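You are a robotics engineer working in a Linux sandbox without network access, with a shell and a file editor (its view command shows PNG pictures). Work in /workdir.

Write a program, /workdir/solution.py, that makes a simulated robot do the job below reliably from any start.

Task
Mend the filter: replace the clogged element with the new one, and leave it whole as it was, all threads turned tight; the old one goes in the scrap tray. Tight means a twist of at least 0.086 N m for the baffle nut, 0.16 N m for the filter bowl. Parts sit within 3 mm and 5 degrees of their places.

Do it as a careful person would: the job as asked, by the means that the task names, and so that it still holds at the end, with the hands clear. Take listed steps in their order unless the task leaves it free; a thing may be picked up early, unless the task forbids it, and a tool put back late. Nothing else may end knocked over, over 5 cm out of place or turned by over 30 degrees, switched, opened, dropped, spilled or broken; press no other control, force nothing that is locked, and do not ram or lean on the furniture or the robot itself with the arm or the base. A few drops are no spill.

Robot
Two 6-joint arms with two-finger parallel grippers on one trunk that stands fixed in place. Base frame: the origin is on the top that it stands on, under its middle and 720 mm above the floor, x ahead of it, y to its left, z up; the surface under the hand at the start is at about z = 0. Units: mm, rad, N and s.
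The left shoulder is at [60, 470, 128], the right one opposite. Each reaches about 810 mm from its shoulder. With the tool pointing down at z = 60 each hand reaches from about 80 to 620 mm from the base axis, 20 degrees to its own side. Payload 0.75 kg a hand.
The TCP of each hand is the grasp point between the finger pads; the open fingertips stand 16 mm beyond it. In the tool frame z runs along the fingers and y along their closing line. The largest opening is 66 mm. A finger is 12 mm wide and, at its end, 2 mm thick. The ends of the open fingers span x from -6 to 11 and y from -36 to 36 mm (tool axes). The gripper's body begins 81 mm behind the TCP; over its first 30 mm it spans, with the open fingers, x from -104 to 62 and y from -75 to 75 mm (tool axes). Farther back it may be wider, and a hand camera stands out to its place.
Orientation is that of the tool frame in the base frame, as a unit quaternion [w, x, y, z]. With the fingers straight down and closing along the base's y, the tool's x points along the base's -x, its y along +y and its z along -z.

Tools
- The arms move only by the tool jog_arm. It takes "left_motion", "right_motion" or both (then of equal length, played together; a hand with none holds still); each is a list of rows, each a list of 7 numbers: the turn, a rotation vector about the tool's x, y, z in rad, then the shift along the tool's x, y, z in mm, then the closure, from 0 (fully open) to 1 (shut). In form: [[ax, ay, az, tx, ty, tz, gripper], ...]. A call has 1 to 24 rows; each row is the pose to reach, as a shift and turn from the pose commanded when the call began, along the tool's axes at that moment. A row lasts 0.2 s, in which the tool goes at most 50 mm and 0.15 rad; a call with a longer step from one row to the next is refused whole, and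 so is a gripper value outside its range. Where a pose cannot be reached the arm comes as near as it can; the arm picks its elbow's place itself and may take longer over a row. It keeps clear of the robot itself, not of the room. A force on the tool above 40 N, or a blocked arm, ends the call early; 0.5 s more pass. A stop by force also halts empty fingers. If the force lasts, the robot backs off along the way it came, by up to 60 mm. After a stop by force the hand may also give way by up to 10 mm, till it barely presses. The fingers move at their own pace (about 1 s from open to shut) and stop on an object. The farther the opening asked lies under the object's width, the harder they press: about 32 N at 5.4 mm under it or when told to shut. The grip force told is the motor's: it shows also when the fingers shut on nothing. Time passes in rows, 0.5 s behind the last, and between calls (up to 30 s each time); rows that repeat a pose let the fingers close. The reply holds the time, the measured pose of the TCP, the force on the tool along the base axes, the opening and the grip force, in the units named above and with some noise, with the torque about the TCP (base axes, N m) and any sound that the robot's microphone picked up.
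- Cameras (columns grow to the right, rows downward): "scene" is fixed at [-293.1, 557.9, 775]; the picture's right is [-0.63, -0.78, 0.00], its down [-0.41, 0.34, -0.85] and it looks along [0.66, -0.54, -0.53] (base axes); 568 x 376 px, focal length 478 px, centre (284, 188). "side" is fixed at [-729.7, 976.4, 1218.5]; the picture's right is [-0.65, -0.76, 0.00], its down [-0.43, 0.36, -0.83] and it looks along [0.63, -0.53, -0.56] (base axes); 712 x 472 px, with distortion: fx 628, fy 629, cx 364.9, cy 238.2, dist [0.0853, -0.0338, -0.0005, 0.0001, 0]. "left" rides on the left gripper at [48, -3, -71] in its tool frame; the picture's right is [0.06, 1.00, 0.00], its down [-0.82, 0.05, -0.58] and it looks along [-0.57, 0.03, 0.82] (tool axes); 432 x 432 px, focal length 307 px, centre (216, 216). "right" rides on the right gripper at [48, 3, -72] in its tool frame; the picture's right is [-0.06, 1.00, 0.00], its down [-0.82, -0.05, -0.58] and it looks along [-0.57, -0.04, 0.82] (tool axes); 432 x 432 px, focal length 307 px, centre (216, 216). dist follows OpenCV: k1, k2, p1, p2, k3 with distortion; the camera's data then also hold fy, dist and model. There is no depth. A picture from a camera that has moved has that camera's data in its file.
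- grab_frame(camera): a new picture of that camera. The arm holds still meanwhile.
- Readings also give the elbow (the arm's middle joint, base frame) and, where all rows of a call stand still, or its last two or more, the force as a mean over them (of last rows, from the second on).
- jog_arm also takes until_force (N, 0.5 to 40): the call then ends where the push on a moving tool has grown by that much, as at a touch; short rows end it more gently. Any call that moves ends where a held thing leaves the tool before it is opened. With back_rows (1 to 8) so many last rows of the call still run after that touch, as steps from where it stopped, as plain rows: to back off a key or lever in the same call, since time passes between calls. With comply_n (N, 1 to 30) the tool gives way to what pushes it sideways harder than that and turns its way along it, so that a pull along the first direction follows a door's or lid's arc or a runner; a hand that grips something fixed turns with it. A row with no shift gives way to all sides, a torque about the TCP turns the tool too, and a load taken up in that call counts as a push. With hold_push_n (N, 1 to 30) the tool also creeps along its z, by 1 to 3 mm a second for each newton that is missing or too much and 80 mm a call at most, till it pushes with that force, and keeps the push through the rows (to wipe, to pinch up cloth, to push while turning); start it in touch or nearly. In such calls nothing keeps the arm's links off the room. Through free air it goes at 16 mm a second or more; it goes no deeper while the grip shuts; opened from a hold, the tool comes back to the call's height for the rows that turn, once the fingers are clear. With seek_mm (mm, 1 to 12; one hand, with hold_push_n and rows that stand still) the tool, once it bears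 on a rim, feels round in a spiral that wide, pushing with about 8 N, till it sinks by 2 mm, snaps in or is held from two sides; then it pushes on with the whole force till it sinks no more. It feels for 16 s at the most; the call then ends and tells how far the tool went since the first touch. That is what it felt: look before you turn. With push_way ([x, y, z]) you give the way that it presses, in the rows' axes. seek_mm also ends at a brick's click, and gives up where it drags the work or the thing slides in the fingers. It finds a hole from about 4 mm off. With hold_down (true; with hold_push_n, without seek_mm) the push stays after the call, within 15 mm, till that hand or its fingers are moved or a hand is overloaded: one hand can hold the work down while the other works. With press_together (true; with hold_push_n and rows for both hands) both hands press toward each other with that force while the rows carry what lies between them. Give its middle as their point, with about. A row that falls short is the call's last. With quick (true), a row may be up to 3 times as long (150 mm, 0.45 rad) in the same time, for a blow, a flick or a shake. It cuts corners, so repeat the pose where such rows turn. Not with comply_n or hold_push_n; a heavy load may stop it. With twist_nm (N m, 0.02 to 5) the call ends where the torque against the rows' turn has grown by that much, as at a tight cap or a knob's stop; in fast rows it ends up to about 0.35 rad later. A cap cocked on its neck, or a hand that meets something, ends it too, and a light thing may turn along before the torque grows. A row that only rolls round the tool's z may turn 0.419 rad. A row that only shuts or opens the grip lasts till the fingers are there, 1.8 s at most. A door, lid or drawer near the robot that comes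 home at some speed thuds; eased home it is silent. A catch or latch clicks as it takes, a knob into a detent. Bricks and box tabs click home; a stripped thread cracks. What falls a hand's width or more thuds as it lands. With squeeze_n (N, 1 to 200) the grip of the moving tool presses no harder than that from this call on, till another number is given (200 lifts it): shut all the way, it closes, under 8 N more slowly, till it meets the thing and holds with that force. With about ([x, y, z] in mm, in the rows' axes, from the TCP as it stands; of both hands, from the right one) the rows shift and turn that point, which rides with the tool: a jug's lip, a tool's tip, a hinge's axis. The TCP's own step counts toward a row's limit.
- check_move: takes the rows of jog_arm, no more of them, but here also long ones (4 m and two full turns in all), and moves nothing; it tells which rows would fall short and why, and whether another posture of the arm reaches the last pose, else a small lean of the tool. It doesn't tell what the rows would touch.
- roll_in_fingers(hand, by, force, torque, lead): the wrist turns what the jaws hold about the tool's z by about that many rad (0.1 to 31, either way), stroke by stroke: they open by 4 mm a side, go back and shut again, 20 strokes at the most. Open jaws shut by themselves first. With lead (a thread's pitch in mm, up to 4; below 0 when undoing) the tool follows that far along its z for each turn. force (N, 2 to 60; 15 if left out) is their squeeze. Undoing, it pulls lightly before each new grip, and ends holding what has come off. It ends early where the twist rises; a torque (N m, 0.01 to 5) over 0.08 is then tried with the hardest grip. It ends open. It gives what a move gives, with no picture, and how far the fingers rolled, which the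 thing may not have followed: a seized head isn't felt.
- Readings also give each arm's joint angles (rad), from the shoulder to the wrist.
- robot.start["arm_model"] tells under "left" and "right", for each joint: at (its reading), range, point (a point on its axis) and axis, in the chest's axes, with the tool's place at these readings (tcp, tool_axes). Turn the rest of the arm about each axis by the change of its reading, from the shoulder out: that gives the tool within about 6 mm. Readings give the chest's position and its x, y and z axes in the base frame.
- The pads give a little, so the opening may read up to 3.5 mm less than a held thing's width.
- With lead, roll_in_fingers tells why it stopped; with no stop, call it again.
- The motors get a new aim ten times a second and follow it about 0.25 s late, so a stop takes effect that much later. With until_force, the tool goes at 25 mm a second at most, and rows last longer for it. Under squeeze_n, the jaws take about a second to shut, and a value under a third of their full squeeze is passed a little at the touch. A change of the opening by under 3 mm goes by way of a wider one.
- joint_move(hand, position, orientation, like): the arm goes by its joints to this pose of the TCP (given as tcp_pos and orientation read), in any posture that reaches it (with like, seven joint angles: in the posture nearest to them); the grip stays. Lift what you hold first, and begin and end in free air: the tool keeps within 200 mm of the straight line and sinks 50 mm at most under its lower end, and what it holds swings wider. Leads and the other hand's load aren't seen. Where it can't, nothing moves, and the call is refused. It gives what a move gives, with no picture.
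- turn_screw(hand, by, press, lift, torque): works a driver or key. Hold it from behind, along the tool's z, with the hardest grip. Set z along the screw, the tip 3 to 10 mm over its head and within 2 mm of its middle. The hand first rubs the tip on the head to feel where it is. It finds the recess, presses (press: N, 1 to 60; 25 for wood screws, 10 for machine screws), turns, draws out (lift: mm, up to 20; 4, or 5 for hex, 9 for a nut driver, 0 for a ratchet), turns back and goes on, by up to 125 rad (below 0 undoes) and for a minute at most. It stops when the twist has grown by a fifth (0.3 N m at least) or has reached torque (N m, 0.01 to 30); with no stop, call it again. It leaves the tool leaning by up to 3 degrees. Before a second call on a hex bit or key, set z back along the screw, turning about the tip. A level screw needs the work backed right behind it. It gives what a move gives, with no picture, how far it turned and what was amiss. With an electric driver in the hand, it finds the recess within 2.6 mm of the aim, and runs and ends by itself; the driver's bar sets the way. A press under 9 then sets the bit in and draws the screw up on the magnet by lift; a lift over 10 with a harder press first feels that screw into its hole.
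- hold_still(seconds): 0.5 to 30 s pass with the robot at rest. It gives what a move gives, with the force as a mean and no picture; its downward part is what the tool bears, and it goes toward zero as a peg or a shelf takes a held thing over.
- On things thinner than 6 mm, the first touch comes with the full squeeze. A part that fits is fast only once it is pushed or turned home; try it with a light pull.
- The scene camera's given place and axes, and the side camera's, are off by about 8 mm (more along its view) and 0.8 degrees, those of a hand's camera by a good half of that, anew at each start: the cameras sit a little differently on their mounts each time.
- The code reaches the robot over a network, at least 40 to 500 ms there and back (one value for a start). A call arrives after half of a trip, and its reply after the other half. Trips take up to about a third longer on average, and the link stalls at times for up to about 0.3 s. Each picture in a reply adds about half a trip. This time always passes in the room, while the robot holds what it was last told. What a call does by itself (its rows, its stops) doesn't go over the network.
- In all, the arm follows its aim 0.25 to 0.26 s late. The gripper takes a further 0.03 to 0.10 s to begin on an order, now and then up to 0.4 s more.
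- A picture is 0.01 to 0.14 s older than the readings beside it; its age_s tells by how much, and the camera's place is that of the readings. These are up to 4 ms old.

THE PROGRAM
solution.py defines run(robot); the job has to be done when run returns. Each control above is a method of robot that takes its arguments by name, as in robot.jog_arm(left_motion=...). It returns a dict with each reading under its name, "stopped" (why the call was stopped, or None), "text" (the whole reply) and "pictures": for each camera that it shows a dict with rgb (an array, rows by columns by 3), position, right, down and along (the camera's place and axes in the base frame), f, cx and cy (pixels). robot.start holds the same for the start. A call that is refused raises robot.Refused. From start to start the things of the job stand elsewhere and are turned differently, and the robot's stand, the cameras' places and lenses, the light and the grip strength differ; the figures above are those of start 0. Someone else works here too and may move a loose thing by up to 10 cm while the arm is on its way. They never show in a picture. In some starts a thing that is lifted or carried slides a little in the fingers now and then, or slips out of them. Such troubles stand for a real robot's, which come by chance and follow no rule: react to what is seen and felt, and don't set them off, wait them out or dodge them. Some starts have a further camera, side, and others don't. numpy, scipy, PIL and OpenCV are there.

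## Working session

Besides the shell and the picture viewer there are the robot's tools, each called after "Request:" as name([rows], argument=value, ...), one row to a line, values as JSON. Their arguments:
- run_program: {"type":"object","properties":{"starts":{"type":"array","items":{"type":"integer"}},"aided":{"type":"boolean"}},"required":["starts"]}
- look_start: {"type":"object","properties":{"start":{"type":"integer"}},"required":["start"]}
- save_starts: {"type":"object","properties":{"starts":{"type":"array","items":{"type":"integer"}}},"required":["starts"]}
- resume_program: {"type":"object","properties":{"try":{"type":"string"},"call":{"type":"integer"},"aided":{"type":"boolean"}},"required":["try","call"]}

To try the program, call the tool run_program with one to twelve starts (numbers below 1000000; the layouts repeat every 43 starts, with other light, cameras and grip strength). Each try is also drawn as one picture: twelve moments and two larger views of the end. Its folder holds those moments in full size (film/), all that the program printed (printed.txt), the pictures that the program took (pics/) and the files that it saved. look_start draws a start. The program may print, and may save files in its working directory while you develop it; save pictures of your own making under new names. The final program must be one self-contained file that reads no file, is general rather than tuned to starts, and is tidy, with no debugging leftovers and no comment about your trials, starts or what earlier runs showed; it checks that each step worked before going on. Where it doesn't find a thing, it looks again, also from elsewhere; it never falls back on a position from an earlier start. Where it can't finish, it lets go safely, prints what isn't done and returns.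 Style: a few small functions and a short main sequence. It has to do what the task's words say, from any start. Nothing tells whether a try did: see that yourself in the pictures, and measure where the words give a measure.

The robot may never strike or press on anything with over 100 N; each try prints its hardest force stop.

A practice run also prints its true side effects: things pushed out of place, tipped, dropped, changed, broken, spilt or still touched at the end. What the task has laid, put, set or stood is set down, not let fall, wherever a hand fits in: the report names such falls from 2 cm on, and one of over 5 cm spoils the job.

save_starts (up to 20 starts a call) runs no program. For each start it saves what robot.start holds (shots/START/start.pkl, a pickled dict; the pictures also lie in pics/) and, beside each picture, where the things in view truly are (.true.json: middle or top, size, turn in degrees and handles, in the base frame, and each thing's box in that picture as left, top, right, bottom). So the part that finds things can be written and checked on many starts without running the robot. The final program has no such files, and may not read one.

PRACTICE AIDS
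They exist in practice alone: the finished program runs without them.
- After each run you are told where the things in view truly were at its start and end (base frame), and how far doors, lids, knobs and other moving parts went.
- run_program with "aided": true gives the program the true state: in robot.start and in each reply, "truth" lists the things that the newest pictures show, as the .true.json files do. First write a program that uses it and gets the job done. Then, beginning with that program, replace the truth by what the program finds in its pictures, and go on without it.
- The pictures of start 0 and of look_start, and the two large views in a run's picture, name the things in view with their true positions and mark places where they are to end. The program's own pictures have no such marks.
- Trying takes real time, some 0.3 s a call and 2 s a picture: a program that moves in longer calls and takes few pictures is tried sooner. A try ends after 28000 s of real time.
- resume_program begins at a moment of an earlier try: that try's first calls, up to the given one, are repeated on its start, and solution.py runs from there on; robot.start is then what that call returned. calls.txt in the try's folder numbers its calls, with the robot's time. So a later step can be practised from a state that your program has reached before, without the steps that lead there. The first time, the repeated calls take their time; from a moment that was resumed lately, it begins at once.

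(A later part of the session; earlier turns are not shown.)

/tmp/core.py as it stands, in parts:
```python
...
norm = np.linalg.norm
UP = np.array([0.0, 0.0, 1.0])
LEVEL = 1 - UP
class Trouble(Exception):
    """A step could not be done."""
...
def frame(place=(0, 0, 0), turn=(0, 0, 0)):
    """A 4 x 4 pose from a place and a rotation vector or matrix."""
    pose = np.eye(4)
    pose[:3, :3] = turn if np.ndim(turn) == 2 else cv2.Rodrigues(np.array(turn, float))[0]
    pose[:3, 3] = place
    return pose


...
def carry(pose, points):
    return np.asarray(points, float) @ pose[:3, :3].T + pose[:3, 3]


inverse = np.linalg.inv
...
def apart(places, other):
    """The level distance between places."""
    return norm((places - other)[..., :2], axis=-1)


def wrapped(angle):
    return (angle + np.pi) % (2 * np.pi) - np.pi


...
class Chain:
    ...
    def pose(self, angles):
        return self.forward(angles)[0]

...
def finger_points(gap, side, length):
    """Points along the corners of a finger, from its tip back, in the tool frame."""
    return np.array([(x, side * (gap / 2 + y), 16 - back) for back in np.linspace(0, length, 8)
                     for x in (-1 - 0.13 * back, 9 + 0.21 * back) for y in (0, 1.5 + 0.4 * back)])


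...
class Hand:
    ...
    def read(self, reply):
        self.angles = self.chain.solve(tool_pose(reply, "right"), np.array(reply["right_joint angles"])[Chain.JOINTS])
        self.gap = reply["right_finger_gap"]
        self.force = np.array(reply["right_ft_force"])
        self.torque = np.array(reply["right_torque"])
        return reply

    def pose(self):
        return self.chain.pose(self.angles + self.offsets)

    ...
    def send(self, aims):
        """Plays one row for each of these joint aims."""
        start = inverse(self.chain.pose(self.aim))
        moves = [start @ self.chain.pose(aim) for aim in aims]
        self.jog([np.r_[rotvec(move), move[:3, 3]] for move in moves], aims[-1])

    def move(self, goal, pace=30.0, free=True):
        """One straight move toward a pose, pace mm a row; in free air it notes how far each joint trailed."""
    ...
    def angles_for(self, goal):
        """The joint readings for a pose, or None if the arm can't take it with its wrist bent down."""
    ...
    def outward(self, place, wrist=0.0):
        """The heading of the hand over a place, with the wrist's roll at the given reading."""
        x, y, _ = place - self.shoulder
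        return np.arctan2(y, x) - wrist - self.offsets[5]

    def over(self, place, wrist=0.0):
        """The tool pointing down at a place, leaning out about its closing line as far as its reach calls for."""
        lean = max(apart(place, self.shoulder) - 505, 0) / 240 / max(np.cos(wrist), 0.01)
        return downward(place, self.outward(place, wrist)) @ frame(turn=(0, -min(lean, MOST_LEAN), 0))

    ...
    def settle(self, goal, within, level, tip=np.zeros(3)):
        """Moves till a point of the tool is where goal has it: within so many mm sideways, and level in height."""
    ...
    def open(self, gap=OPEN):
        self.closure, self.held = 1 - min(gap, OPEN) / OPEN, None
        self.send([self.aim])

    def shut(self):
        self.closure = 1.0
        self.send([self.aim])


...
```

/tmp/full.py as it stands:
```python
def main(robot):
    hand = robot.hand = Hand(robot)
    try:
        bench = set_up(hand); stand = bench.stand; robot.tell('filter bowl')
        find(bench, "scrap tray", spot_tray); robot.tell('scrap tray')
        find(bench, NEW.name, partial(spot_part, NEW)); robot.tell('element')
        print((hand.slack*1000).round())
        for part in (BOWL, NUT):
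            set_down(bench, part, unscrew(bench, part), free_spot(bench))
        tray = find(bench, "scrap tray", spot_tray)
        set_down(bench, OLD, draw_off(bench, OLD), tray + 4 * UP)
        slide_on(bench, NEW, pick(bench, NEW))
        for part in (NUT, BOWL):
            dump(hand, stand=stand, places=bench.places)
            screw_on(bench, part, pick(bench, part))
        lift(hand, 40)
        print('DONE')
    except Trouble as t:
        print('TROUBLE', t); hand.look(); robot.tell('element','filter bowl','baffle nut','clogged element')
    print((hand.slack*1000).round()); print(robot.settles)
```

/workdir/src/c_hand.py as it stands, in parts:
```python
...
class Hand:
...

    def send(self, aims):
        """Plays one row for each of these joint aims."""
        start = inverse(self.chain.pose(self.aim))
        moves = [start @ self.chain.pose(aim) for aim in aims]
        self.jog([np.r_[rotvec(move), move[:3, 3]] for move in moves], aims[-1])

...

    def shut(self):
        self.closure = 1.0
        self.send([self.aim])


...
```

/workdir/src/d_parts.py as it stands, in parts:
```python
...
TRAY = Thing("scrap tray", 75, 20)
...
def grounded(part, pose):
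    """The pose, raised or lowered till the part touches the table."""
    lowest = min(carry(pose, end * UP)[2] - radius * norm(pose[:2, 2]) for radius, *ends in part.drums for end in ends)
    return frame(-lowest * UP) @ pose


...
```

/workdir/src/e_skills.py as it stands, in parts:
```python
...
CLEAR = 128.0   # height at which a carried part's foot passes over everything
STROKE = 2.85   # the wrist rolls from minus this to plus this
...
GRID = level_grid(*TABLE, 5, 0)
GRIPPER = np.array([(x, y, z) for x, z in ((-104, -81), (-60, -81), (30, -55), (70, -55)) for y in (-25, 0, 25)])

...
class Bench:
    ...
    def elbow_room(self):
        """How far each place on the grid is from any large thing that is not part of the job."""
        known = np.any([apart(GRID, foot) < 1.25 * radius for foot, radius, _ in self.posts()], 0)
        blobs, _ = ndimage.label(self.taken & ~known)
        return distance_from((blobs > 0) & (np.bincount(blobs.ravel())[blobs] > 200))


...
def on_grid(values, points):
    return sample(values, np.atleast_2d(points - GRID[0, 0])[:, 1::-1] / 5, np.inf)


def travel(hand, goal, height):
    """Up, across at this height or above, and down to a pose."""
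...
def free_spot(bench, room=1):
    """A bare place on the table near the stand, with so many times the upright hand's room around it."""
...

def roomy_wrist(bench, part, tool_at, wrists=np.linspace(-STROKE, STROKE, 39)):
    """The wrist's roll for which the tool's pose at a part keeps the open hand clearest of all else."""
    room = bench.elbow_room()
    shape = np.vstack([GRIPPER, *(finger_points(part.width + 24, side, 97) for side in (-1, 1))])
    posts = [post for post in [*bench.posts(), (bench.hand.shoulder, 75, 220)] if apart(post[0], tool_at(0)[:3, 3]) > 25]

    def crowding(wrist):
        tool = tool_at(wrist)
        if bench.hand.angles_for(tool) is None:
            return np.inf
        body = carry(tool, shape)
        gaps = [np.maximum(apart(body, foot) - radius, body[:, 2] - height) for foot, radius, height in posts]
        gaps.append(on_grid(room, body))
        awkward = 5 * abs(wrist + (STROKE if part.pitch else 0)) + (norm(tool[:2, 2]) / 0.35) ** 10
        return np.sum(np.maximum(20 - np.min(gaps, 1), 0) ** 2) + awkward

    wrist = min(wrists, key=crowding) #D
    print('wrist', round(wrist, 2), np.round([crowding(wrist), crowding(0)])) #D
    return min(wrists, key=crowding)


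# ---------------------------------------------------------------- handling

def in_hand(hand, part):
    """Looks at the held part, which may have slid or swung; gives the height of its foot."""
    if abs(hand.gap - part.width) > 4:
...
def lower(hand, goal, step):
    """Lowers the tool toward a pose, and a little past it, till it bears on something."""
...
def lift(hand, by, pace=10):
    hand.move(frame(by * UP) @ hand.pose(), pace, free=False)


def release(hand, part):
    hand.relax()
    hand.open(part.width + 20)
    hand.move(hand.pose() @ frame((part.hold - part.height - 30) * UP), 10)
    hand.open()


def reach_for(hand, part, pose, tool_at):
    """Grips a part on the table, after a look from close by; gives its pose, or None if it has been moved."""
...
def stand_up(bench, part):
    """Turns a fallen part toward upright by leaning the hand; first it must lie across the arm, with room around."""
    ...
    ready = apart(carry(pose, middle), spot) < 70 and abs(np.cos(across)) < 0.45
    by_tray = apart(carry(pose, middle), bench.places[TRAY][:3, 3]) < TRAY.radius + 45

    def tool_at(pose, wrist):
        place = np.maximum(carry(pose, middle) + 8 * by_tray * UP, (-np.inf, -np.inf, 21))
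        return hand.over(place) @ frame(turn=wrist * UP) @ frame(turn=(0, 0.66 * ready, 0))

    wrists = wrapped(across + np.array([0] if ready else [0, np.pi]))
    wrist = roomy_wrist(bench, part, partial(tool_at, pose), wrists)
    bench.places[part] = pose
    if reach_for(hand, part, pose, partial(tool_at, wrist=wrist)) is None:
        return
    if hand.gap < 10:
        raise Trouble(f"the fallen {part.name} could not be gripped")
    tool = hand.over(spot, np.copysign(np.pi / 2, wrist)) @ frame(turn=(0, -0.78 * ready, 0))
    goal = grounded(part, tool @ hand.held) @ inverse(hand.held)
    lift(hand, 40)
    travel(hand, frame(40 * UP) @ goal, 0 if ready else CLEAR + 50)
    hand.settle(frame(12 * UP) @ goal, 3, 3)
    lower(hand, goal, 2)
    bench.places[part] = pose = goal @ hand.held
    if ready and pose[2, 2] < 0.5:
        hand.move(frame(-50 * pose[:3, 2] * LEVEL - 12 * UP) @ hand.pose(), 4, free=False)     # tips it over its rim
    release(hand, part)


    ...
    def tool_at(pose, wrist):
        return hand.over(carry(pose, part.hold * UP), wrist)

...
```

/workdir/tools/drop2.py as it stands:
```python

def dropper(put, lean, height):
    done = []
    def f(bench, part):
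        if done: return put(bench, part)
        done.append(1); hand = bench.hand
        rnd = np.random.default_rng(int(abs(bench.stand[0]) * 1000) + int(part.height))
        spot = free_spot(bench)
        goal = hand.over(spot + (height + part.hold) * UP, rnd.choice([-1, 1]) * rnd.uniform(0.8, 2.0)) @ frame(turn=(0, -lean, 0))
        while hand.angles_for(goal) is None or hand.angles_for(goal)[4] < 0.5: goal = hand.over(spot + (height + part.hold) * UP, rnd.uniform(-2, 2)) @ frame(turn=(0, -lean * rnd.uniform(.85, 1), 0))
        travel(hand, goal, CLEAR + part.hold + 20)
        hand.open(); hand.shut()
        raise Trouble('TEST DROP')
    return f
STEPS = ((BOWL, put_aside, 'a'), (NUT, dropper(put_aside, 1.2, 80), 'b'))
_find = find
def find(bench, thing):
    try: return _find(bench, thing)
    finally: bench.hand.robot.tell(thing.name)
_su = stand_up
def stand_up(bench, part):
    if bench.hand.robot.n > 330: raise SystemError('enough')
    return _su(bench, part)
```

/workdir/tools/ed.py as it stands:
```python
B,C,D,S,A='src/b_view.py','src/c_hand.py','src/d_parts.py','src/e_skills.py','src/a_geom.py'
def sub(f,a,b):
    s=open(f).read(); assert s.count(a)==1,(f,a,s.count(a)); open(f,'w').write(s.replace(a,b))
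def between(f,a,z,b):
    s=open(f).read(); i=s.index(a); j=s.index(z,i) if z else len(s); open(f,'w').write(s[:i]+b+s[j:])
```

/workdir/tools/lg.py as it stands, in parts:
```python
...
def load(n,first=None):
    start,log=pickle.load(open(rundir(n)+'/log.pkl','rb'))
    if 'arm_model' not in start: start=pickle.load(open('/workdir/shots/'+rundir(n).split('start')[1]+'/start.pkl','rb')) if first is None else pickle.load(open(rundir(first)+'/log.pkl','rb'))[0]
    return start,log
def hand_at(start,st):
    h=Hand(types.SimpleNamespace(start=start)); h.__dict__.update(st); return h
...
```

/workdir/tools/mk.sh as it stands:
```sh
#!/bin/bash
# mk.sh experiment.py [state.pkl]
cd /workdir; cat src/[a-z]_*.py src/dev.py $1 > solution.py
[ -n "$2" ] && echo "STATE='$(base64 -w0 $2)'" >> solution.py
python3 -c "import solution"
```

Request:
run_program(starts=[46], aided=true)

```text
start 46: the program crashed; ended at 622 s after 357 calls; force stops 0; side effects: none; picture: runs/034_start46/film.png
truly, at the start (base frame, mm): element middle [198.0, 29.0, 20.0], turned -146.0 degrees; baffle nut middle [283.0, -70.0, 102.0], turned -90.0 degrees; filter bowl middle [283.0, -70.0, 89.0], turned -90.0 degrees; clogged element middle [283.0, -70.0, 74.0], turned -90.0 degrees; scrap tray top [280.0, -283.0, 4.0], turned -160.0 degrees; finished rotor middle [318.0, 490.0, 95.0], turned -90.0 degrees; scrap tray middle [280.0, -283.0, 10.0], turned -160.0 degrees; aluminium sleeve middle [283.0, 320.0, 21.0], turned -90.0 degrees; steel hub middle [458.0, 571.0, 28.0], turned -90.0 degrees; moulded carrier middle [428.0, 320.0, 24.0], turned -90.0 degrees; yellow tray middle [308.0, 680.0, 10.0], turned -90.0 degrees; leaflet middle [536.0, -24.0, 133.0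], turned -101.0 degrees; leaflet middle [631.0, 530.0, 133.0], turned -90.0 degrees
truly, at the end (base frame, mm): element middle [198.0, 29.0, 20.0], turned -146.0 degrees; baffle nut middle [324.0, -466.0, 8.0], turned 7.0 degrees; filter bowl middle [157.0, -176.0, 47.0], turned 179.0 degrees; clogged element middle [283.0, -70.0, 74.0], turned -90.0 degrees; scrap tray top [280.0, -283.0, 4.0], turned -160.0 degrees; finished rotor middle [318.0, 490.0, 95.0], turned -90.0 degrees; scrap tray middle [280.0, -283.0, 10.0], turned -160.0 degrees; aluminium sleeve middle [283.0, 320.0, 21.0], turned -90.0 degrees; steel hub middle [458.0, 571.0, 28.0], turned -90.0 degrees; moulded carrier middle [428.0, 320.0, 24.0], turned -90.0 degrees; yellow tray middle [308.0, 680.0, 10.0], turned -90.0 degrees; leaflet middle [631.0, 530.0, 133.0], turned -90.0 degrees
                                                                                                                                                                                                                                                                                                                                                                                                                                                                                                                                                                                                                                                                                                                                                                                                                                                                                                                                                                                                                                                                                                                                                                                                                                                                                                                                                                                                                                                                                                                                                                                 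                                                                                          
Traceback (most recent call last):
  File "solution.py", line 1287, in run
    try: main(spy)
         ~~~~^^^^^
  File "solution.py", line 1243, in run
    transfer(bench, *steps[0][:2])
    ~~~~~~~~^^^^^^^^^^^^^^^^^^^^^^
  File "solution.py", line 1220, in transfer
    (pick if part in bench.places else take_off)(bench, part)
    ~~~~~~~~~~~~~~~~~~~~~~~~~~~~~~~~~~~~~~~~~~~~^^^^^^^^^^^^^
  File "solution.py", line 995, in pick
    stand_up(bench, part)
    ~~~~~~~~^^^^^^^^^^^^^
  File "solution.py", line 1310, in stand_up
    if bench.hand.robot.n > 330: raise SystemError('enough')
                                 ^^^^^^^^^^^^^^^^^^^^^^^^^^^
SystemError: enough
```

```bash
cd /workdir; python3 - <<'E'
import pickle
st,log=pickle.load(open('/workdir/runs/034_start46/log.pkl','rb'))
last=None
for k,name,a,o,s in log:
    t=[(t['centre'],t['tilt']) for t in o.get('truth') or [] if t['name']=='baffle nut']
    if k>200 and t and t[0][1]!=last:
        print(k,name,len(a.get('right_motion',[])),o.get('right_tcp_pos'),o.get('right_finger_gap'),o.get('right_ft_force'),t); last=t[0][1]
E
```

```text
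221 jog_arm 1 [308.6, -471.6, 22.6] 35.8 [0.6, 0.4, 2.4] [([311.0, -476.0, 8.0], 180)]
223 jog_arm 19 [316.4, -480.7, 67.9] 35.8 [2.3, 0.5, 4.7] [([311.0, -491.0, 61.0], 98)]
225 jog_arm 3 [314.3, -480.9, 36.8] 35.8 [-1.0, -0.4, 2.5] [([308.0, -491.0, 30.0], 97)]
228 jog_arm 3 [315.2, -480.4, 31.5] 35.8 [1.7, 1.9, 5.4] [([309.0, -491.0, 24.0], 98)]
229 jog_arm 3 [314.5, -480.6, 28.9] 35.8 [-0.9, -0.9, 3.0] [([308.0, -491.0, 22.0], 97)]
233 jog_arm 3 [315.7, -480.9, 24.9] 35.8 [-2.0, 2.8, 12.9] [([310.0, -492.0, 18.0], 98)]
234 jog_arm 15 [322.8, -440.0, 23.5] 35.8 [-9.9, -16.8, 22.1] [([317.0, -449.0, 20.0], 70)]
236 jog_arm 1 [325.3, -440.3, 24.3] 46.7 [-0.8, 0.6, -4.3] [([317.0, -485.0, 8.0], 180)]
256 jog_arm 19 [316.4, -479.4, 65.6] 35.8 [1.6, 0.6, 5.3] [([311.0, -488.0, 59.0], 98)]
258 jog_arm 3 [314.5, -479.9, 36.0] 35.8 [0.1, -0.7, 2.0] [([308.0, -489.0, 30.0], 97)]
260 jog_arm 3 [314.1, -479.9, 32.3] 35.8 [-1.1, 1.2, 3.3] [([308.0, -489.0, 26.0], 98)]
264 jog_arm 3 [314.8, -480.2, 24.1] 35.8 [0.3, 1.3, 4.8] [([309.0, -489.0, 18.0], 97)]
266 jog_arm 3 [315.4, -481.1, 23.8] 35.8 [-3.4, 2.9, 14.5] [([309.0, -490.0, 17.0], 98)]
267 jog_arm 15 [321.9, -441.1, 23.2] 35.8 [-10.4, -19.2, 23.5] [([316.0, -449.0, 20.0], 78)]
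269 jog_arm 1 [323.7, -440.1, 24.1] 46.8 [-3.0, -2.4, -2.3] [([317.0, -480.0, 8.0], 180)]
304 jog_arm 6 [305.3, -480.0, 176.0] 36.7 [-8.5, -1.0, -4.9] [([306.0, -477.0, 165.0], 179)]
305 jog_arm 6 [305.4, -478.4, 57.9] 36.7 [2.3, -0.4, 5.4] [([306.0, -476.0, 46.0], 180)]
335 jog_arm 1 [304.9, -471.7, 20.0] 34.5 [4.7, -2.2, -0.3] [([308.0, -477.0, 10.0], 173)]
337 jog_arm 19 [318.6, -479.6, 67.5] 34.5 [2.1, 0.4, 4.9] [([314.0, -486.0, 62.0], 101)]
349 jog_arm 15 [321.9, -441.5, 23.3] 34.5 [-9.7, -19.9, 25.2] [([316.0, -447.0, 18.0], 99)]
351 jog_arm 1 [323.8, -441.1, 24.4] 46.4 [-1.7, -1.1, -2.9] [([324.0, -466.0, 8.0], 180)]
```

```bash
cd /workdir && python3 - <<'E'
import sys; sys.path.insert(0,'tools')
from ed import *
sub(S,'''        hand.move(frame(-50 * pose[:3, 2] * LEVEL - 12 * UP) @ hand.pose(), 4, free=False)     # tips it over its rim''','''        hand.shut(8)    # held lightly, it tips over its rim as it is drawn along
        hand.move(frame(-35 * pose[:3, 2] * LEVEL - 9 * UP) @ hand.pose(), 4, free=False)''')
sub(C,'''    def send(self, aims):''','''    def send(self, aims, **options):''')
sub(C,'''for move in moves], aims[-1])''','''for move in moves], aims[-1], **options)''')
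sub(C,'''    def shut(self):
        self.closure = 1.0
        self.send([self.aim])''','''    def shut(self, force=200):
        self.closure = 1.0
        self.send([self.aim], squeeze_n=force)''')
E
sed -i 's/raise SystemError(.enough.)/raise Trouble("enough")/; s/n > 330/n > 290/' tools/drop2.py
tools/mk.sh tools/drop2.py
```

```text
(no output)
```

Request:
run_program(starts=[46], aided=true)

```text
start 46: the program ran to its end; ended at 415 s after 231 calls; force stops 0; side effects: none; picture: runs/035_start46/film.png
truly, at the start (base frame, mm): element middle [198.0, 29.0, 20.0], turned -146.0 degrees; baffle nut middle [283.0, -70.0, 102.0], turned -90.0 degrees; filter bowl middle [283.0, -70.0, 89.0], turned -90.0 degrees; clogged element middle [283.0, -70.0, 74.0], turned -90.0 degrees; scrap tray top [280.0, -283.0, 4.0], turned -160.0 degrees; finished rotor middle [318.0, 490.0, 95.0], turned -90.0 degrees; scrap tray middle [280.0, -283.0, 10.0], turned -160.0 degrees; aluminium sleeve middle [283.0, 320.0, 21.0], turned -90.0 degrees; steel hub middle [458.0, 571.0, 28.0], turned -90.0 degrees; moulded carrier middle [428.0, 320.0, 24.0], turned -90.0 degrees; yellow tray middle [308.0, 680.0, 10.0], turned -90.0 degrees; leaflet middle [536.0, -24.0, 133.0], turned -101.0 degrees; leaflet middle [631.0, 530.0, 133.0], turned -90.0 degrees
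truly, at the end (base frame, mm): element middle [198.0, 29.0, 20.0], turned -146.0 degrees; baffle nut middle [400.0, -402.0, 8.0], turned 100.0 degrees; filter bowl middle [157.0, -177.0, 47.0], turned -180.0 degrees; clogged element middle [283.0, -70.0, 74.0], turned -90.0 degrees; scrap tray top [280.0, -283.0, 4.0], turned -160.0 degrees; scrap tray middle [280.0, -283.0, 10.0], turned -160.0 degrees; finished rotor middle [318.0, 490.0, 95.0], turned -90.0 degrees; aluminium sleeve middle [283.0, 320.0, 21.0], turned -90.0 degrees; steel hub middle [458.0, 571.0, 28.0], turned -90.0 degrees; moulded carrier middle [428.0, 320.0, 24.0], turned -90.0 degrees; yellow tray middle [308.0, 680.0, 10.0], turned -90.0 degrees; leaflet middle [536.0, -24.0, 133.0], turned -101.0 degrees; leaflet middle [631.0, 530.0, 133.0], turned -90.0 degrees
```

```bash
cd /workdir && python3 - <<'E'
s=open('tools/drop2.py').read()
s=s.replace("done.append(1); hand = bench.hand","hand = bench.hand")
s=s.replace("+ int(part.height))","+ hand.robot.n)")
s=s.replace("        raise Trouble('TEST DROP')","        if [t for t in hand.robot.truth if t['name']=='baffle nut' and t['tilt']>100]: done.append(1)\n        raise Trouble('TEST DROP')")
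s=s.replace("""    if bench.hand.robot.n > 290: raise Trouble("enough")""","""    CNT.append(1)
    if len(CNT) > 4: raise Trouble("enough")""").replace("_su = stand_up","_su = stand_up; CNT = []")
open('tools/drop2.py','w').write(s)
E
tools/mk.sh tools/drop2.py
```

```text
(no output)
```

Request:
run_program(starts=[46,48], aided=true)

```text
start 46: the program ran to its end; ended at 656 s after 383 calls; force stops 0; side effects: none; picture: runs/036_start46/film.png
truly, at the start (base frame, mm): element middle [198.0, 29.0, 20.0], turned -146.0 degrees; baffle nut middle [283.0, -70.0, 102.0], turned -90.0 degrees; filter bowl middle [283.0, -70.0, 89.0], turned -90.0 degrees; clogged element middle [283.0, -70.0, 74.0], turned -90.0 degrees; scrap tray top [280.0, -283.0, 4.0], turned -160.0 degrees; finished rotor middle [318.0, 490.0, 95.0], turned -90.0 degrees; scrap tray middle [280.0, -283.0, 10.0], turned -160.0 degrees; aluminium sleeve middle [283.0, 320.0, 21.0], turned -90.0 degrees; steel hub middle [458.0, 571.0, 28.0], turned -90.0 degrees; moulded carrier middle [428.0, 320.0, 24.0], turned -90.0 degrees; yellow tray middle [308.0, 680.0, 10.0], turned -90.0 degrees; leaflet middle [536.0, -24.0, 133.0], turned -101.0 degrees; leaflet middle [631.0, 530.0, 133.0], turned -90.0 degrees
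truly, at the end (base frame, mm): element middle [198.0, 29.0, 20.0], turned -146.0 degrees; baffle nut middle [317.0, -489.0, 8.0], turned 5.0 degrees; filter bowl middle [157.0, -176.0, 47.0], turned 180.0 degrees; clogged element middle [283.0, -70.0, 74.0], turned -90.0 degrees; scrap tray top [280.0, -283.0, 4.0], turned -160.0 degrees; finished rotor middle [318.0, 490.0, 95.0], turned -90.0 degrees; scrap tray middle [280.0, -283.0, 10.0], turned -160.0 degrees; aluminium sleeve middle [283.0, 320.0, 21.0], turned -90.0 degrees; steel hub middle [458.0, 571.0, 28.0], turned -90.0 degrees; moulded carrier middle [428.0, 320.0, 24.0], turned -90.0 degrees; yellow tray middle [308.0, 680.0, 10.0], turned -90.0 degrees; leaflet middle [631.0, 530.0, 133.0], turned -90.0 degrees

start 48: the program ran to its end; ended at 449 s after 248 calls; force stops 4, the hardest at 67 N; side effects: none; picture: runs/036_start48/film.png
truly, at the start (base frame, mm): element middle [320.0, -147.0, 20.0], turned -79.0 degrees; baffle nut middle [233.0, -20.0, 102.0], turned -90.0 degrees; filter bowl middle [233.0, -20.0, 89.0], turned -90.0 degrees; clogged element middle [233.0, -20.0, 74.0], turned -90.0 degrees; scrap tray top [158.0, -169.0, 4.0], turned -169.0 degrees; finished rotor middle [268.0, 540.0, 95.0], turned -90.0 degrees; aluminium sleeve middle [233.0, 370.0, 21.0], turned -90.0 degrees; moulded carrier middle [378.0, 370.0, 24.0], turned -90.0 degrees; steel hub middle [408.0, 621.0, 28.0], turned -90.0 degrees; leaflet middle [582.0, 580.0, 133.0], turned -90.0 degrees; yellow tray middle [258.0, 730.0, 10.0], turned -90.0 degrees
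truly, at the end (base frame, mm): element middle [320.0, -147.0, 20.0], turned -79.0 degrees; baffle nut middle [79.0, -272.0, 8.0], turned 111.0 degrees; filter bowl middle [255.0, -304.0, 47.0], turned 138.0 degrees; clogged element middle [233.0, -20.0, 74.0], turned -90.0 degrees; scrap tray top [158.0, -169.0, 4.0], turned -169.0 degrees; scrap tray middle [158.0, -169.0, 10.0], turned -169.0 degrees; finished rotor middle [268.0, 540.0, 95.0], turned -90.0 degrees; aluminium sleeve middle [233.0, 370.0, 21.0], turned -90.0 degrees; moulded carrier middle [378.0, 370.0, 24.0], turned -90.0 degrees; steel hub middle [408.0, 621.0, 28.0], turned -90.0 degrees; leaflet middle [582.0, 580.0, 133.0], turned -90.0 degrees; yellow tray middle [258.0, 730.0, 10.0], turned -90.0 degrees; leaflet middle [526.0, -142.0, 133.0], turned -93.0 degrees
```

```bash
cd /workdir; python3 - <<'E'
import pickle
for s_ in (46,48):
  st,log=pickle.load(open(f'/workdir/runs/036_start{s_}/log.pkl','rb'))
  last=None
  for k,name,a,o,s in log:
    t=[(t['centre'],t['tilt']) for t in o.get('truth') or [] if t['name']=='baffle nut']
    if k>150 and t and abs(t[0][1]-(last or 0))>3:
        print(k,name,len(a.get('right_motion',[])),a.get('squeeze_n'),o.get('right_tcp_pos'),o.get('right_finger_gap'),o.get('right_ft_force'),t); last=t[0][1]
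E
grep -v '^ *$' runs/036_start48/printed.txt | grep -v 'stops so far: ., the hardest at .. N.\]' | grep -E 'AGAIN|found|picked|STOP|Stopped|EXTRA|spot|wrist|lowered' | cut -c1-290 | tail -32
```

```text
155 jog_arm 24 None [394.9, -401.1, 167.1] 26.7 [-10.3, 3.2, -1.7] [([394.0, -392.0, 163.0], 70)]
158 jog_arm 1 None [394.8, -397.9, 99.9] 65.7 [1.2, -1.0, 3.5] [([390.0, -364.0, 8.0], 0)]
193 jog_arm 22 None [393.3, -399.0, 166.3] 26.4 [1.5, 0.2, 3.5] [([397.0, -389.0, 163.0], 69)]
195 jog_arm 1 None [394.2, -398.3, 102.1] 66.0 [0.0, -1.4, 2.3] [([407.0, -490.0, 8.0], 0)]
231 jog_arm 17 None [396.1, -402.5, 168.0] 26.3 [1.8, 0.2, 2.5] [([393.0, -393.0, 163.0], 69)]
233 jog_arm 1 None [395.0, -402.6, 101.6] 66.0 [0.2, -0.8, 2.9] [([409.0, -444.0, 8.0], 180)]
310 jog_arm 19 None [321.9, -480.9, 65.7] 35.6 [3.2, 0.4, 4.5] [([316.0, -489.0, 60.0], 98)]
322 jog_arm 11 None [325.7, -455.3, 23.6] 36.1 [-9.7, -17.9, 22.3] [([320.0, -464.0, 18.0], 92)]
324 jog_arm 1 None [328.2, -454.7, 24.1] 46.5 [-0.2, 0.4, -0.3] [([321.0, -484.0, 8.0], 180)]
345 jog_arm 19 None [321.2, -482.2, 67.4] 35.6 [2.6, 1.3, 3.7] [([316.0, -493.0, 61.0], 98)]
359 jog_arm 1 None [326.7, -452.8, 24.4] 46.1 [-0.1, 0.7, -3.5] [([317.0, -489.0, 8.0], 180)]
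165 jog_arm 21 None [55.2, -227.9, 189.3] 26.6 [7.7, 7.9, -2.7] [([34.0, -237.0, 168.0], 68)]
167 jog_arm 1 None [60.1, -226.4, 111.6] 65.9 [-1.4, -1.4, 4.5] [([79.0, -272.0, 8.0], 180)]
found scrap tray [ 166.7  -177.35    0.  ] [0. 0. 1.]
found new element [ 326.87 -165.08   -1.74] [ 0. -0.  1.]
spot [ 250. -320.    0.] [ 36.  61.  43.  42. 263. 220. 269. 261. 176. 158. 161.  40.  87.]
wrist -2.85 [ 0. 14.]
[99]    lowered -5.9 0/5 0/6 0/5 0/6 -0/6 -0/4 0/8 1/14 3/18 [ 1.8  0.8 -1.6] tilt [1.1 0.5] roll -2.846 gap 53.3 F [ 1.  -1.9 18.4] T [-0.06  0.35  0.18] lead [  1.  17.  10.  11. -12.  -3.]  177.1
spot [  45. -250.    0.] [ 15.  25. 255.  21. 284.  15. 117. 109. 185. 167. 170.  17. 208.  78.]
AGAIN 168 TEST DROP
found baffle nut [  81.76 -277.31   17.98] [-0.  0. -1.]
spot [  20. -250.    0.] [ 40.  12. 155.  -6. 251. -10.  29.  -4. 163. 101.  77. -11. 162.  -9.]
wrist 1.57 [394. 639.]
[188] STOP [ 103.  -270.8   65.3] tilt [-33.6   3.9] roll 0.678 gap 50.0 F [-0.3  3.   4.9] T [-0.11 -1.28 -0.3 ] lead [  0.   0.   0.   0.   0. -18.] stopped in row 6 (right hand): the force on the tool passed its limit at 67 N (the readings are from after the stop); the commande 347.7
      EXTRA 347.7 ['stops so far: 1, the hardest at 67 N', 'stopped in row 6 (right hand): the force on the tool passed its limit at 67 N (the readings are from after the stop); the commanded pose is now the measured one']
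AGAIN 188 stopped in row 6 (right hand): the force on the tool passed its limit at 67 N (the readings are from after the stop); the commanded pose is now the measured one
found baffle nut [  82.16 -277.3    17.96] [ 0.  0. -1.]
spot [  20. -250.    0.] [ 40.  12. 155.  -6. 251. -10.  29.  -4. 163. 101.  77. -11. 162.  -9.]
wrist 1.57 [401. 639.]
[206] STOP [ 100.  -276.3   65.7] tilt [-34.    2.3] roll 0.698 gap 50.0 F [-2.1 -1.   8.9] T [-0.41 -2.   -0.13] lead [  0.   0.   0.   0.   0. -22.] stopped in row 6 (right hand): the force on the tool passed its limit at 48 N (the readings are from after the stop); the commande 378.7
      EXTRA 378.7 ['stops so far: 2, the hardest at 67 N', 'stopped in row 6 (right hand): the force on the tool passed its limit at 48 N (the readings are from after the stop); the commanded pose is now the measured one']
AGAIN 206 stopped in row 6 (right hand): the force on the tool passed its limit at 48 N (the readings are from after the stop); the commanded pose is now the measured one
found baffle nut [  82.06 -277.48   18.13] [ 0.  0. -1.]
spot [  20. -250.    0.] [ 40.  12. 155.  -6. 251. -10.  29.  -4. 163. 101.  77. -11. 162.  -9.]
wrist 1.57 [400. 639.]
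[225] STOP [  99.9 -277.2   66.7] tilt [-34.    3.1] roll 0.703 gap 50.0 F [ 0.5 -0.9  5.8] T [-0.3  -1.41 -0.14] lead [  0.   0.   0.   0.   0. -18.] stopped in row 6 (right hand): the force on the tool passed its limit at 40 N (the readings are from after the stop); the commande 411.6
      EXTRA 411.6 ['stops so far: 3, the hardest at 67 N', 'stopped in row 6 (right hand): the force on the tool passed its limit at 40 N (the readings are from after the stop); the commanded pose is now the measured one']
AGAIN 225 stopped in row 6 (right hand): the force on the tool passed its limit at 40 N (the readings are from after the stop); the commanded pose is now the measured one
found baffle nut [  81.78 -276.88   17.88] [-0.  0. -1.]
spot [  20. -250.    0.] [ 40.  12. 155.  -6. 251. -10.  29.  -4. 163. 101.  77. -11. 162.  -9.]
wrist 1.57 [392. 639.]
[242] STOP [  99.6 -276.3   65.8] tilt [-34.1   2.6] roll 0.685 gap 50.0 F [0.2 0.8 4.5] T [-0.34 -1.8  -0.1 ] lead [  0.   0.   0.   0.   0. -17.] stopped in row 6 (right hand): the force on the tool passed its limit at 40 N (the readings are from after the stop); the commande 441.6
      EXTRA 441.6 ['stops so far: 4, the hardest at 67 N', 'stopped in row 6 (right hand): the force on the tool passed its limit at 40 N (the readings are from after the stop); the commanded pose is now the measured one']
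AGAIN 242 stopped in row 6 (right hand): the force on the tool passed its limit at 40 N (the readings are from after the stop); the commanded pose is now the measured one
Stopped: stopped in row 6 (right hand): the force on the tool passed its limit at 40 N (the readings are from after the stop); the commanded pose is now the measured one. Not done: b.
```

```bash
cd /workdir && ls runs/036_start48/film; cat runs/036_start48/calls.txt | sed -n '186,190p' | cut -c1-200
```

```text
00_0s.png
01_24s.png
02_45s.png
03_88s.png
04_104s.png
05_132s.png
06_161s.png
07_202s.png
08_240s.png
09_309s.png
10_366s.png
11_449s.png
186 341.4 s jog_arm
187 345.8 s jog_arm
188 347.7 s jog_arm
189 348.6 s jog_arm
190 349.4 s jog_arm
```

View /workdir/runs/036_start48/film.png

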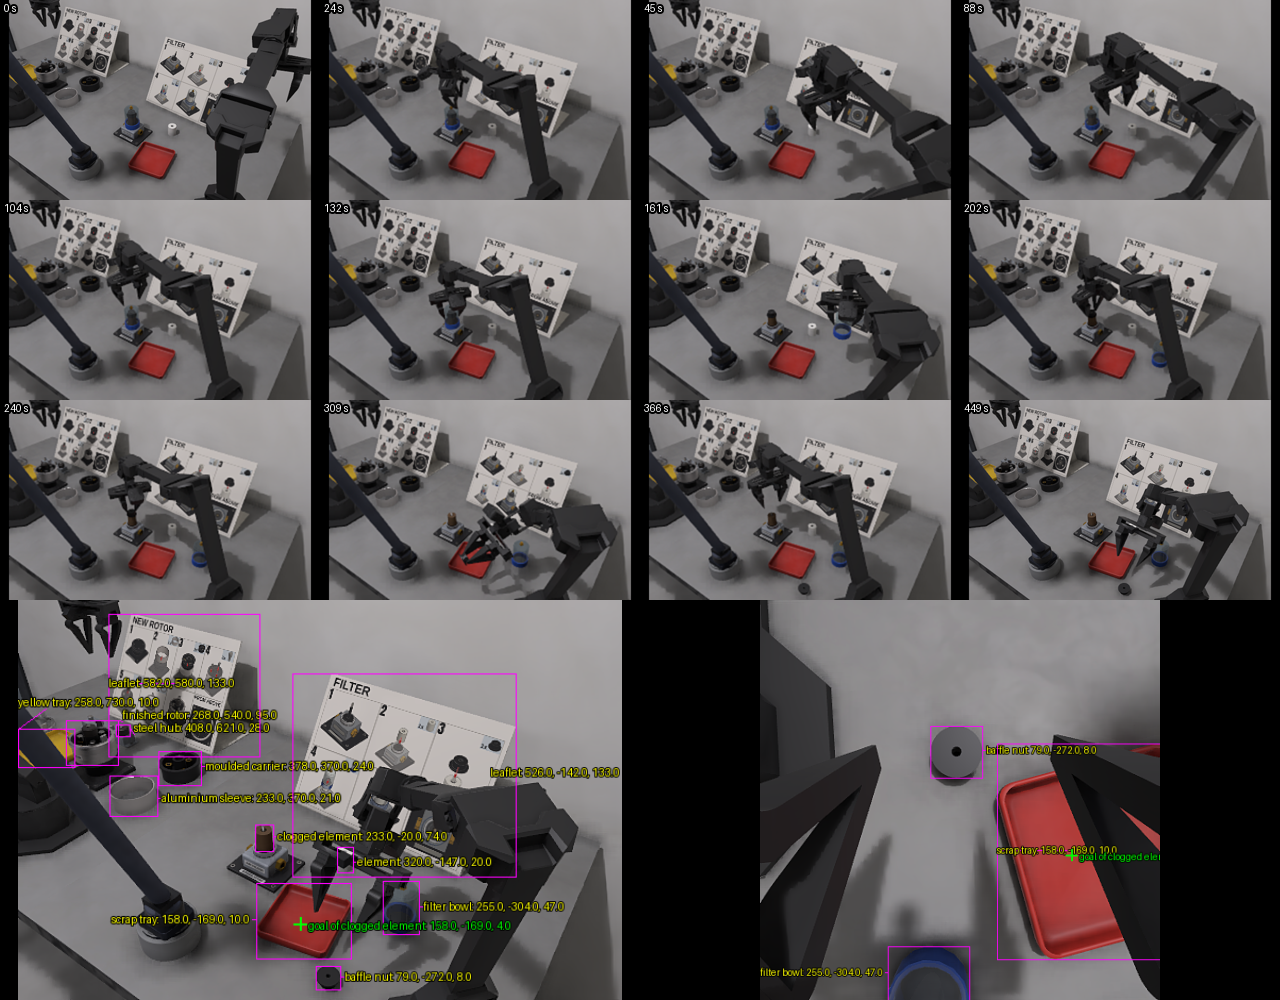

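```bash
cd /workdir && python3 - <<'E'
import sys; sys.path.insert(0,'tools')
from lg import *
start,log=load((36,48))
for k in (188,206,225,242):
    h=hand_at(start,log[k][4])
    P=h.pose()
    print(k,P[:3,3],carry(inverse(P),[[250,-320,93],[250,-320,83]]))
E
```

```text
188 [ 103.   -270.76   65.31] [[-104.1   -37.96 -111.9 ]
 [-109.99  -38.3  -103.82]]
206 [ 100.01 -276.3    65.68] [[-106.15  -34.28 -112.73]
 [-112.09  -34.34 -104.69]]
225 [  99.93 -277.22   66.66] [[-106.99  -30.31 -112.61]
 [-112.95  -30.38 -104.58]]
242 [  99.62 -276.32   65.83] [[-105.92  -34.53 -113.36]
 [-111.89  -34.67 -105.34]]
```

```bash
cd /workdir && grep -H '^wrist' runs/01[89]*/printed.txt runs/02[1-5]*/printed.txt | sed 's/[][]/ /g' | awk '{print $3, $0}' | sort -n -r | head -12
```

```text
335 runs/024_start29/printed.txt:wrist 0.0 335 335
93 runs/021_start21/printed.txt:wrist -1.05 93 284
88 runs/021_start24/printed.txt:wrist -1.05 88 306
77 runs/024_start37/printed.txt:wrist 0.0 77 77
36 runs/021_start18/printed.txt:wrist -1.35 36 163
15 runs/024_start31/printed.txt:wrist 1.5 15 316
13 runs/021_start21/printed.txt:wrist 0.3 13 134
10 runs/023_start21/printed.txt:wrist 0.3 10 105
5 runs/025_start36/printed.txt:wrist 1.05 5 53
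5 runs/021_start20/printed.txt:wrist 0.9 5 123
4 runs/025_start30/printed.txt:wrist -0.75 4 195
4 runs/024_start36/printed.txt:wrist 0.75 4 42
```

```bash
cd /workdir && python3 - <<'E'
import sys; sys.path.insert(0,'tools')
from ed import *
sub(S,'''        hand.shut(8)    # held lightly, it tips over its rim as it is drawn along
        hand.move(frame(-35 * pose[:3, 2] * LEVEL - 9 * UP) @ hand.pose(), 4, free=False)''','''        hand.move(frame(-90 * pose[:3, 2] * LEVEL - 12 * UP) @ hand.pose(), 5, free=False)     # tips it over its rim''')
sub(C,'''    def send(self, aims, **options):''','''    def send(self, aims):''')
sub(C,'''for move in moves], aims[-1], **options)''','''for move in moves], aims[-1])''')
sub(C,'''    def shut(self, force=200):
        self.closure = 1.0
        self.send([self.aim], squeeze_n=force)''','''    def shut(self):
        self.closure = 1.0
        self.send([self.aim])''')
sub(S,'''GRIPPER = np.array([(x, y, z) for x, z in ((-104, -81), (-60, -81), (30, -55), (70, -55)) for y in (-25, 0, 25)])''',
'''GRIPPER = np.array([(x, y, z) for x, z in ((-104, -115), (-104, -81), (-60, -81), (30, -55), (70, -55)) for y in (-25, 0, 25)])''')
between(S,'def roomy_wrist','# ---------------------------------------------------------------- handling','''def roomy_wrist(bench, part, tool_at, wrists=np.linspace(-STROKE, STROKE, 39)):
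    """The wrist's roll for which the tool's pose at a part keeps the open hand clearest of all else."""
    room = bench.elbow_room()
    whole = np.vstack([GRIPPER, *(finger_points(part.width + 24, side, 97) for side in (-1, 1))])
    posts = [post for post in [*bench.posts(), (bench.hand.shoulder, 70, 220)] if apart(post[0], tool_at(0)[:3, 3]) > 25]

    def gaps(body):
        to_posts = [np.maximum(apart(body, foot) - radius, body[:, 2] - height) for foot, radius, height in posts]
        return np.min([on_grid(room, body), *to_posts], 1)

    def crowding(wrist):
        tool = tool_at(wrist)
        if bench.hand.angles_for(tool) is None:
            return np.inf
        awkward = 5 * abs(wrist + (STROKE if part.pitch else 0)) + (norm(tool[:2, 2]) / 0.35) ** 10
        return np.sum(np.maximum(20 - gaps(carry(tool, whole)), 0) ** 2) + awkward

    best = min(wrists, key=crowding)
    print('wrist', round(best, 2), np.round([crowding(best), crowding(0), gaps(carry(tool_at(best), GRIPPER)).min()])) #D
    if gaps(carry(tool_at(best), GRIPPER)).min() < 0:
        raise Trouble(f"there is no room for the hand at the {part.name}")
    return best


''')
sub(S,'''    wrist = roomy_wrist(bench, part, partial(tool_at, pose), wrists)
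    bench.places[part] = pose
    if reach_for''','''    bench.places[part] = frame(carry(pose, middle) * LEVEL)
    wrist = roomy_wrist(bench, part, partial(tool_at, pose), wrists)
    if reach_for''')
E
tools/mk.sh tools/drop2.py
```

```text
(no output)
```

Request:
run_program(starts=[46], aided=true)

```text
start 46: the program ran to its end; ended at 624 s after 365 calls; force stops 0; side effects: none; picture: runs/037_start46/film.png
truly, at the start (base frame, mm): element middle [198.0, 29.0, 20.0], turned -146.0 degrees; baffle nut middle [283.0, -70.0, 102.0], turned -90.0 degrees; filter bowl middle [283.0, -70.0, 89.0], turned -90.0 degrees; clogged element middle [283.0, -70.0, 74.0], turned -90.0 degrees; scrap tray top [280.0, -283.0, 4.0], turned -160.0 degrees; finished rotor middle [318.0, 490.0, 95.0], turned -90.0 degrees; scrap tray middle [280.0, -283.0, 10.0], turned -160.0 degrees; aluminium sleeve middle [283.0, 320.0, 21.0], turned -90.0 degrees; steel hub middle [458.0, 571.0, 28.0], turned -90.0 degrees; moulded carrier middle [428.0, 320.0, 24.0], turned -90.0 degrees; yellow tray middle [308.0, 680.0, 10.0], turned -90.0 degrees; leaflet middle [536.0, -24.0, 133.0], turned -101.0 degrees; leaflet middle [631.0, 530.0, 133.0], turned -90.0 degrees
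truly, at the end (base frame, mm): element middle [198.0, 29.0, 20.0], turned -146.0 degrees; baffle nut middle [319.0, -440.0, 8.0], turned -45.0 degrees; filter bowl middle [157.0, -170.0, 47.0], turned 180.0 degrees; clogged element middle [283.0, -70.0, 74.0], turned -90.0 degrees; scrap tray top [280.0, -283.0, 4.0], turned -160.0 degrees; finished rotor middle [318.0, 490.0, 95.0], turned -90.0 degrees; scrap tray middle [280.0, -283.0, 10.0], turned -160.0 degrees; aluminium sleeve middle [283.0, 320.0, 21.0], turned -90.0 degrees; steel hub middle [458.0, 571.0, 28.0], turned -90.0 degrees; moulded carrier middle [428.0, 320.0, 24.0], turned -90.0 degrees; yellow tray middle [308.0, 680.0, 10.0], turned -90.0 degrees; leaflet middle [631.0, 530.0, 133.0], turned -90.0 degrees
```

```bash
cd /workdir; cat > tools/tilt.py <<'E'
import pickle,sys
st,log=pickle.load(open(f'/workdir/runs/{sys.argv[1]}/log.pkl','rb'))
last=None
for k,name,a,o,s in log:
    t=[(t['centre'],t['tilt']) for t in o.get('truth') or [] if t['name']==sys.argv[2]]
    if t and abs(t[0][1]-(last or 0))>3:
        print(k,name,len(a.get('right_motion',[])),o.get('right_tcp_pos'),o.get('right_finger_gap'),o.get('right_ft_force'),t); last=t[0][1]
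E
python3 tools/tilt.py 037_start46 'baffle nut'; grep -E 'AGAIN|Stopped' runs/037_start46/printed.txt
```

```text
162 jog_arm 24 [336.4, -219.3, 170.2] 26.3 [7.0, 11.4, 0.7] [([334.0, -220.0, 155.0], 29)]
163 jog_arm 24 [388.6, -367.5, 175.8] 26.3 [7.1, 9.5, -0.5] [([389.0, -376.0, 164.0], 61)]
164 jog_arm 7 [402.2, -403.7, 174.7] 26.3 [0.8, 2.8, 4.3] [([402.0, -415.0, 164.0], 68)]
166 jog_arm 1 [402.8, -404.8, 108.8] 66.0 [-1.6, 0.0, 3.9] [([371.0, -358.0, 8.0], 180)]
231 jog_arm 19 [319.4, -479.7, 65.2] 35.5 [1.7, 1.1, 4.9] [([314.0, -488.0, 59.0], 98)]
241 jog_arm 21 [329.4, -401.5, 23.9] 35.4 [-7.9, -19.7, 22.2] [([323.0, -410.0, 20.0], 82)]
243 jog_arm 1 [332.1, -401.1, 24.7] 46.1 [1.5, 3.6, -1.2] [([327.0, -444.0, 8.0], 180)]
263 jog_arm 19 [319.9, -480.3, 61.6] 34.8 [8.2, 4.8, -3.1] [([314.0, -488.0, 56.0], 98)]
275 jog_arm 1 [326.0, -401.3, 24.3] 47.1 [-0.7, 0.6, -0.8] [([323.0, -434.0, 8.0], 180)]
299 jog_arm 19 [321.3, -479.1, 66.1] 35.6 [8.0, 3.1, -2.1] [([316.0, -488.0, 60.0], 98)]
309 jog_arm 21 [326.7, -401.9, 23.9] 35.4 [-7.3, -17.7, 20.5] [([321.0, -411.0, 19.0], 88)]
311 jog_arm 1 [328.5, -401.6, 24.6] 46.3 [0.6, 1.8, -2.8] [([319.0, -440.0, 8.0], 180)]
AGAIN 167 TEST DROP
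AGAIN 320 enough
AGAIN 332 enough
AGAIN 344 enough
AGAIN 359 enough
Stopped: enough. Not done: b.
```

```bash
cd /workdir && python3 - <<'E'
import sys; sys.path.insert(0,'tools')
from ed import *
between(S,'def stand_up','def pick','''def stand_up(bench, part):
    """Stands a lying part up by leaning the hand; first it must be laid across the arm, with room around it."""
    hand, pose = bench.hand, bench.places.pop(part)
    spot, middle = free_spot(bench, 2), carry(pose, part.height / 2 * UP)
    bench.places[part] = frame(middle * LEVEL)
    if pose[2, 2] < -0.9:
        raise Trouble(f"the {part.name} lies upside down")
    across = hand.outward(middle) - np.arctan2(pose[1, 2], pose[0, 2])
    ready = apart(middle, spot) < 50 and abs(np.cos(across)) < 0.45
    by_tray = apart(middle, bench.places[TRAY][:3, 3]) < TRAY.radius + 45

    def tool_at(pose, wrist):
        place = np.maximum(carry(pose, part.height / 2 * UP) + 8 * by_tray * UP, (-np.inf, -np.inf, 21))
        return hand.over(place) @ frame(turn=wrist * UP) @ frame(turn=(0, 0.66 * ready, 0))

    wrist = roomy_wrist(bench, part, partial(tool_at, pose), wrapped(across + np.array([0] if ready else [0, np.pi])))
    if reach_for(hand, part, pose, partial(tool_at, wrist=wrist)) is None:
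        return
    if hand.gap < 10:
        raise Trouble(f"the fallen {part.name} could not be gripped")
    tool = hand.over(spot, np.copysign(np.pi / 2, wrist)) @ frame(turn=(0, -0.78 * ready, 0))
    goal = grounded(part, tool @ hand.held) @ inverse(hand.held)
    lift(hand, 40)
    travel(hand, frame(40 * UP) @ goal, 0 if ready else CLEAR + 50)
    hand.settle(frame(12 * UP) @ goal, 3, 3)
    lower(hand, goal, 2)
    bench.places[part] = goal @ hand.held
    release(hand, part)


''')
E
tools/mk.sh tools/full.py
```

```text
(no output)
```

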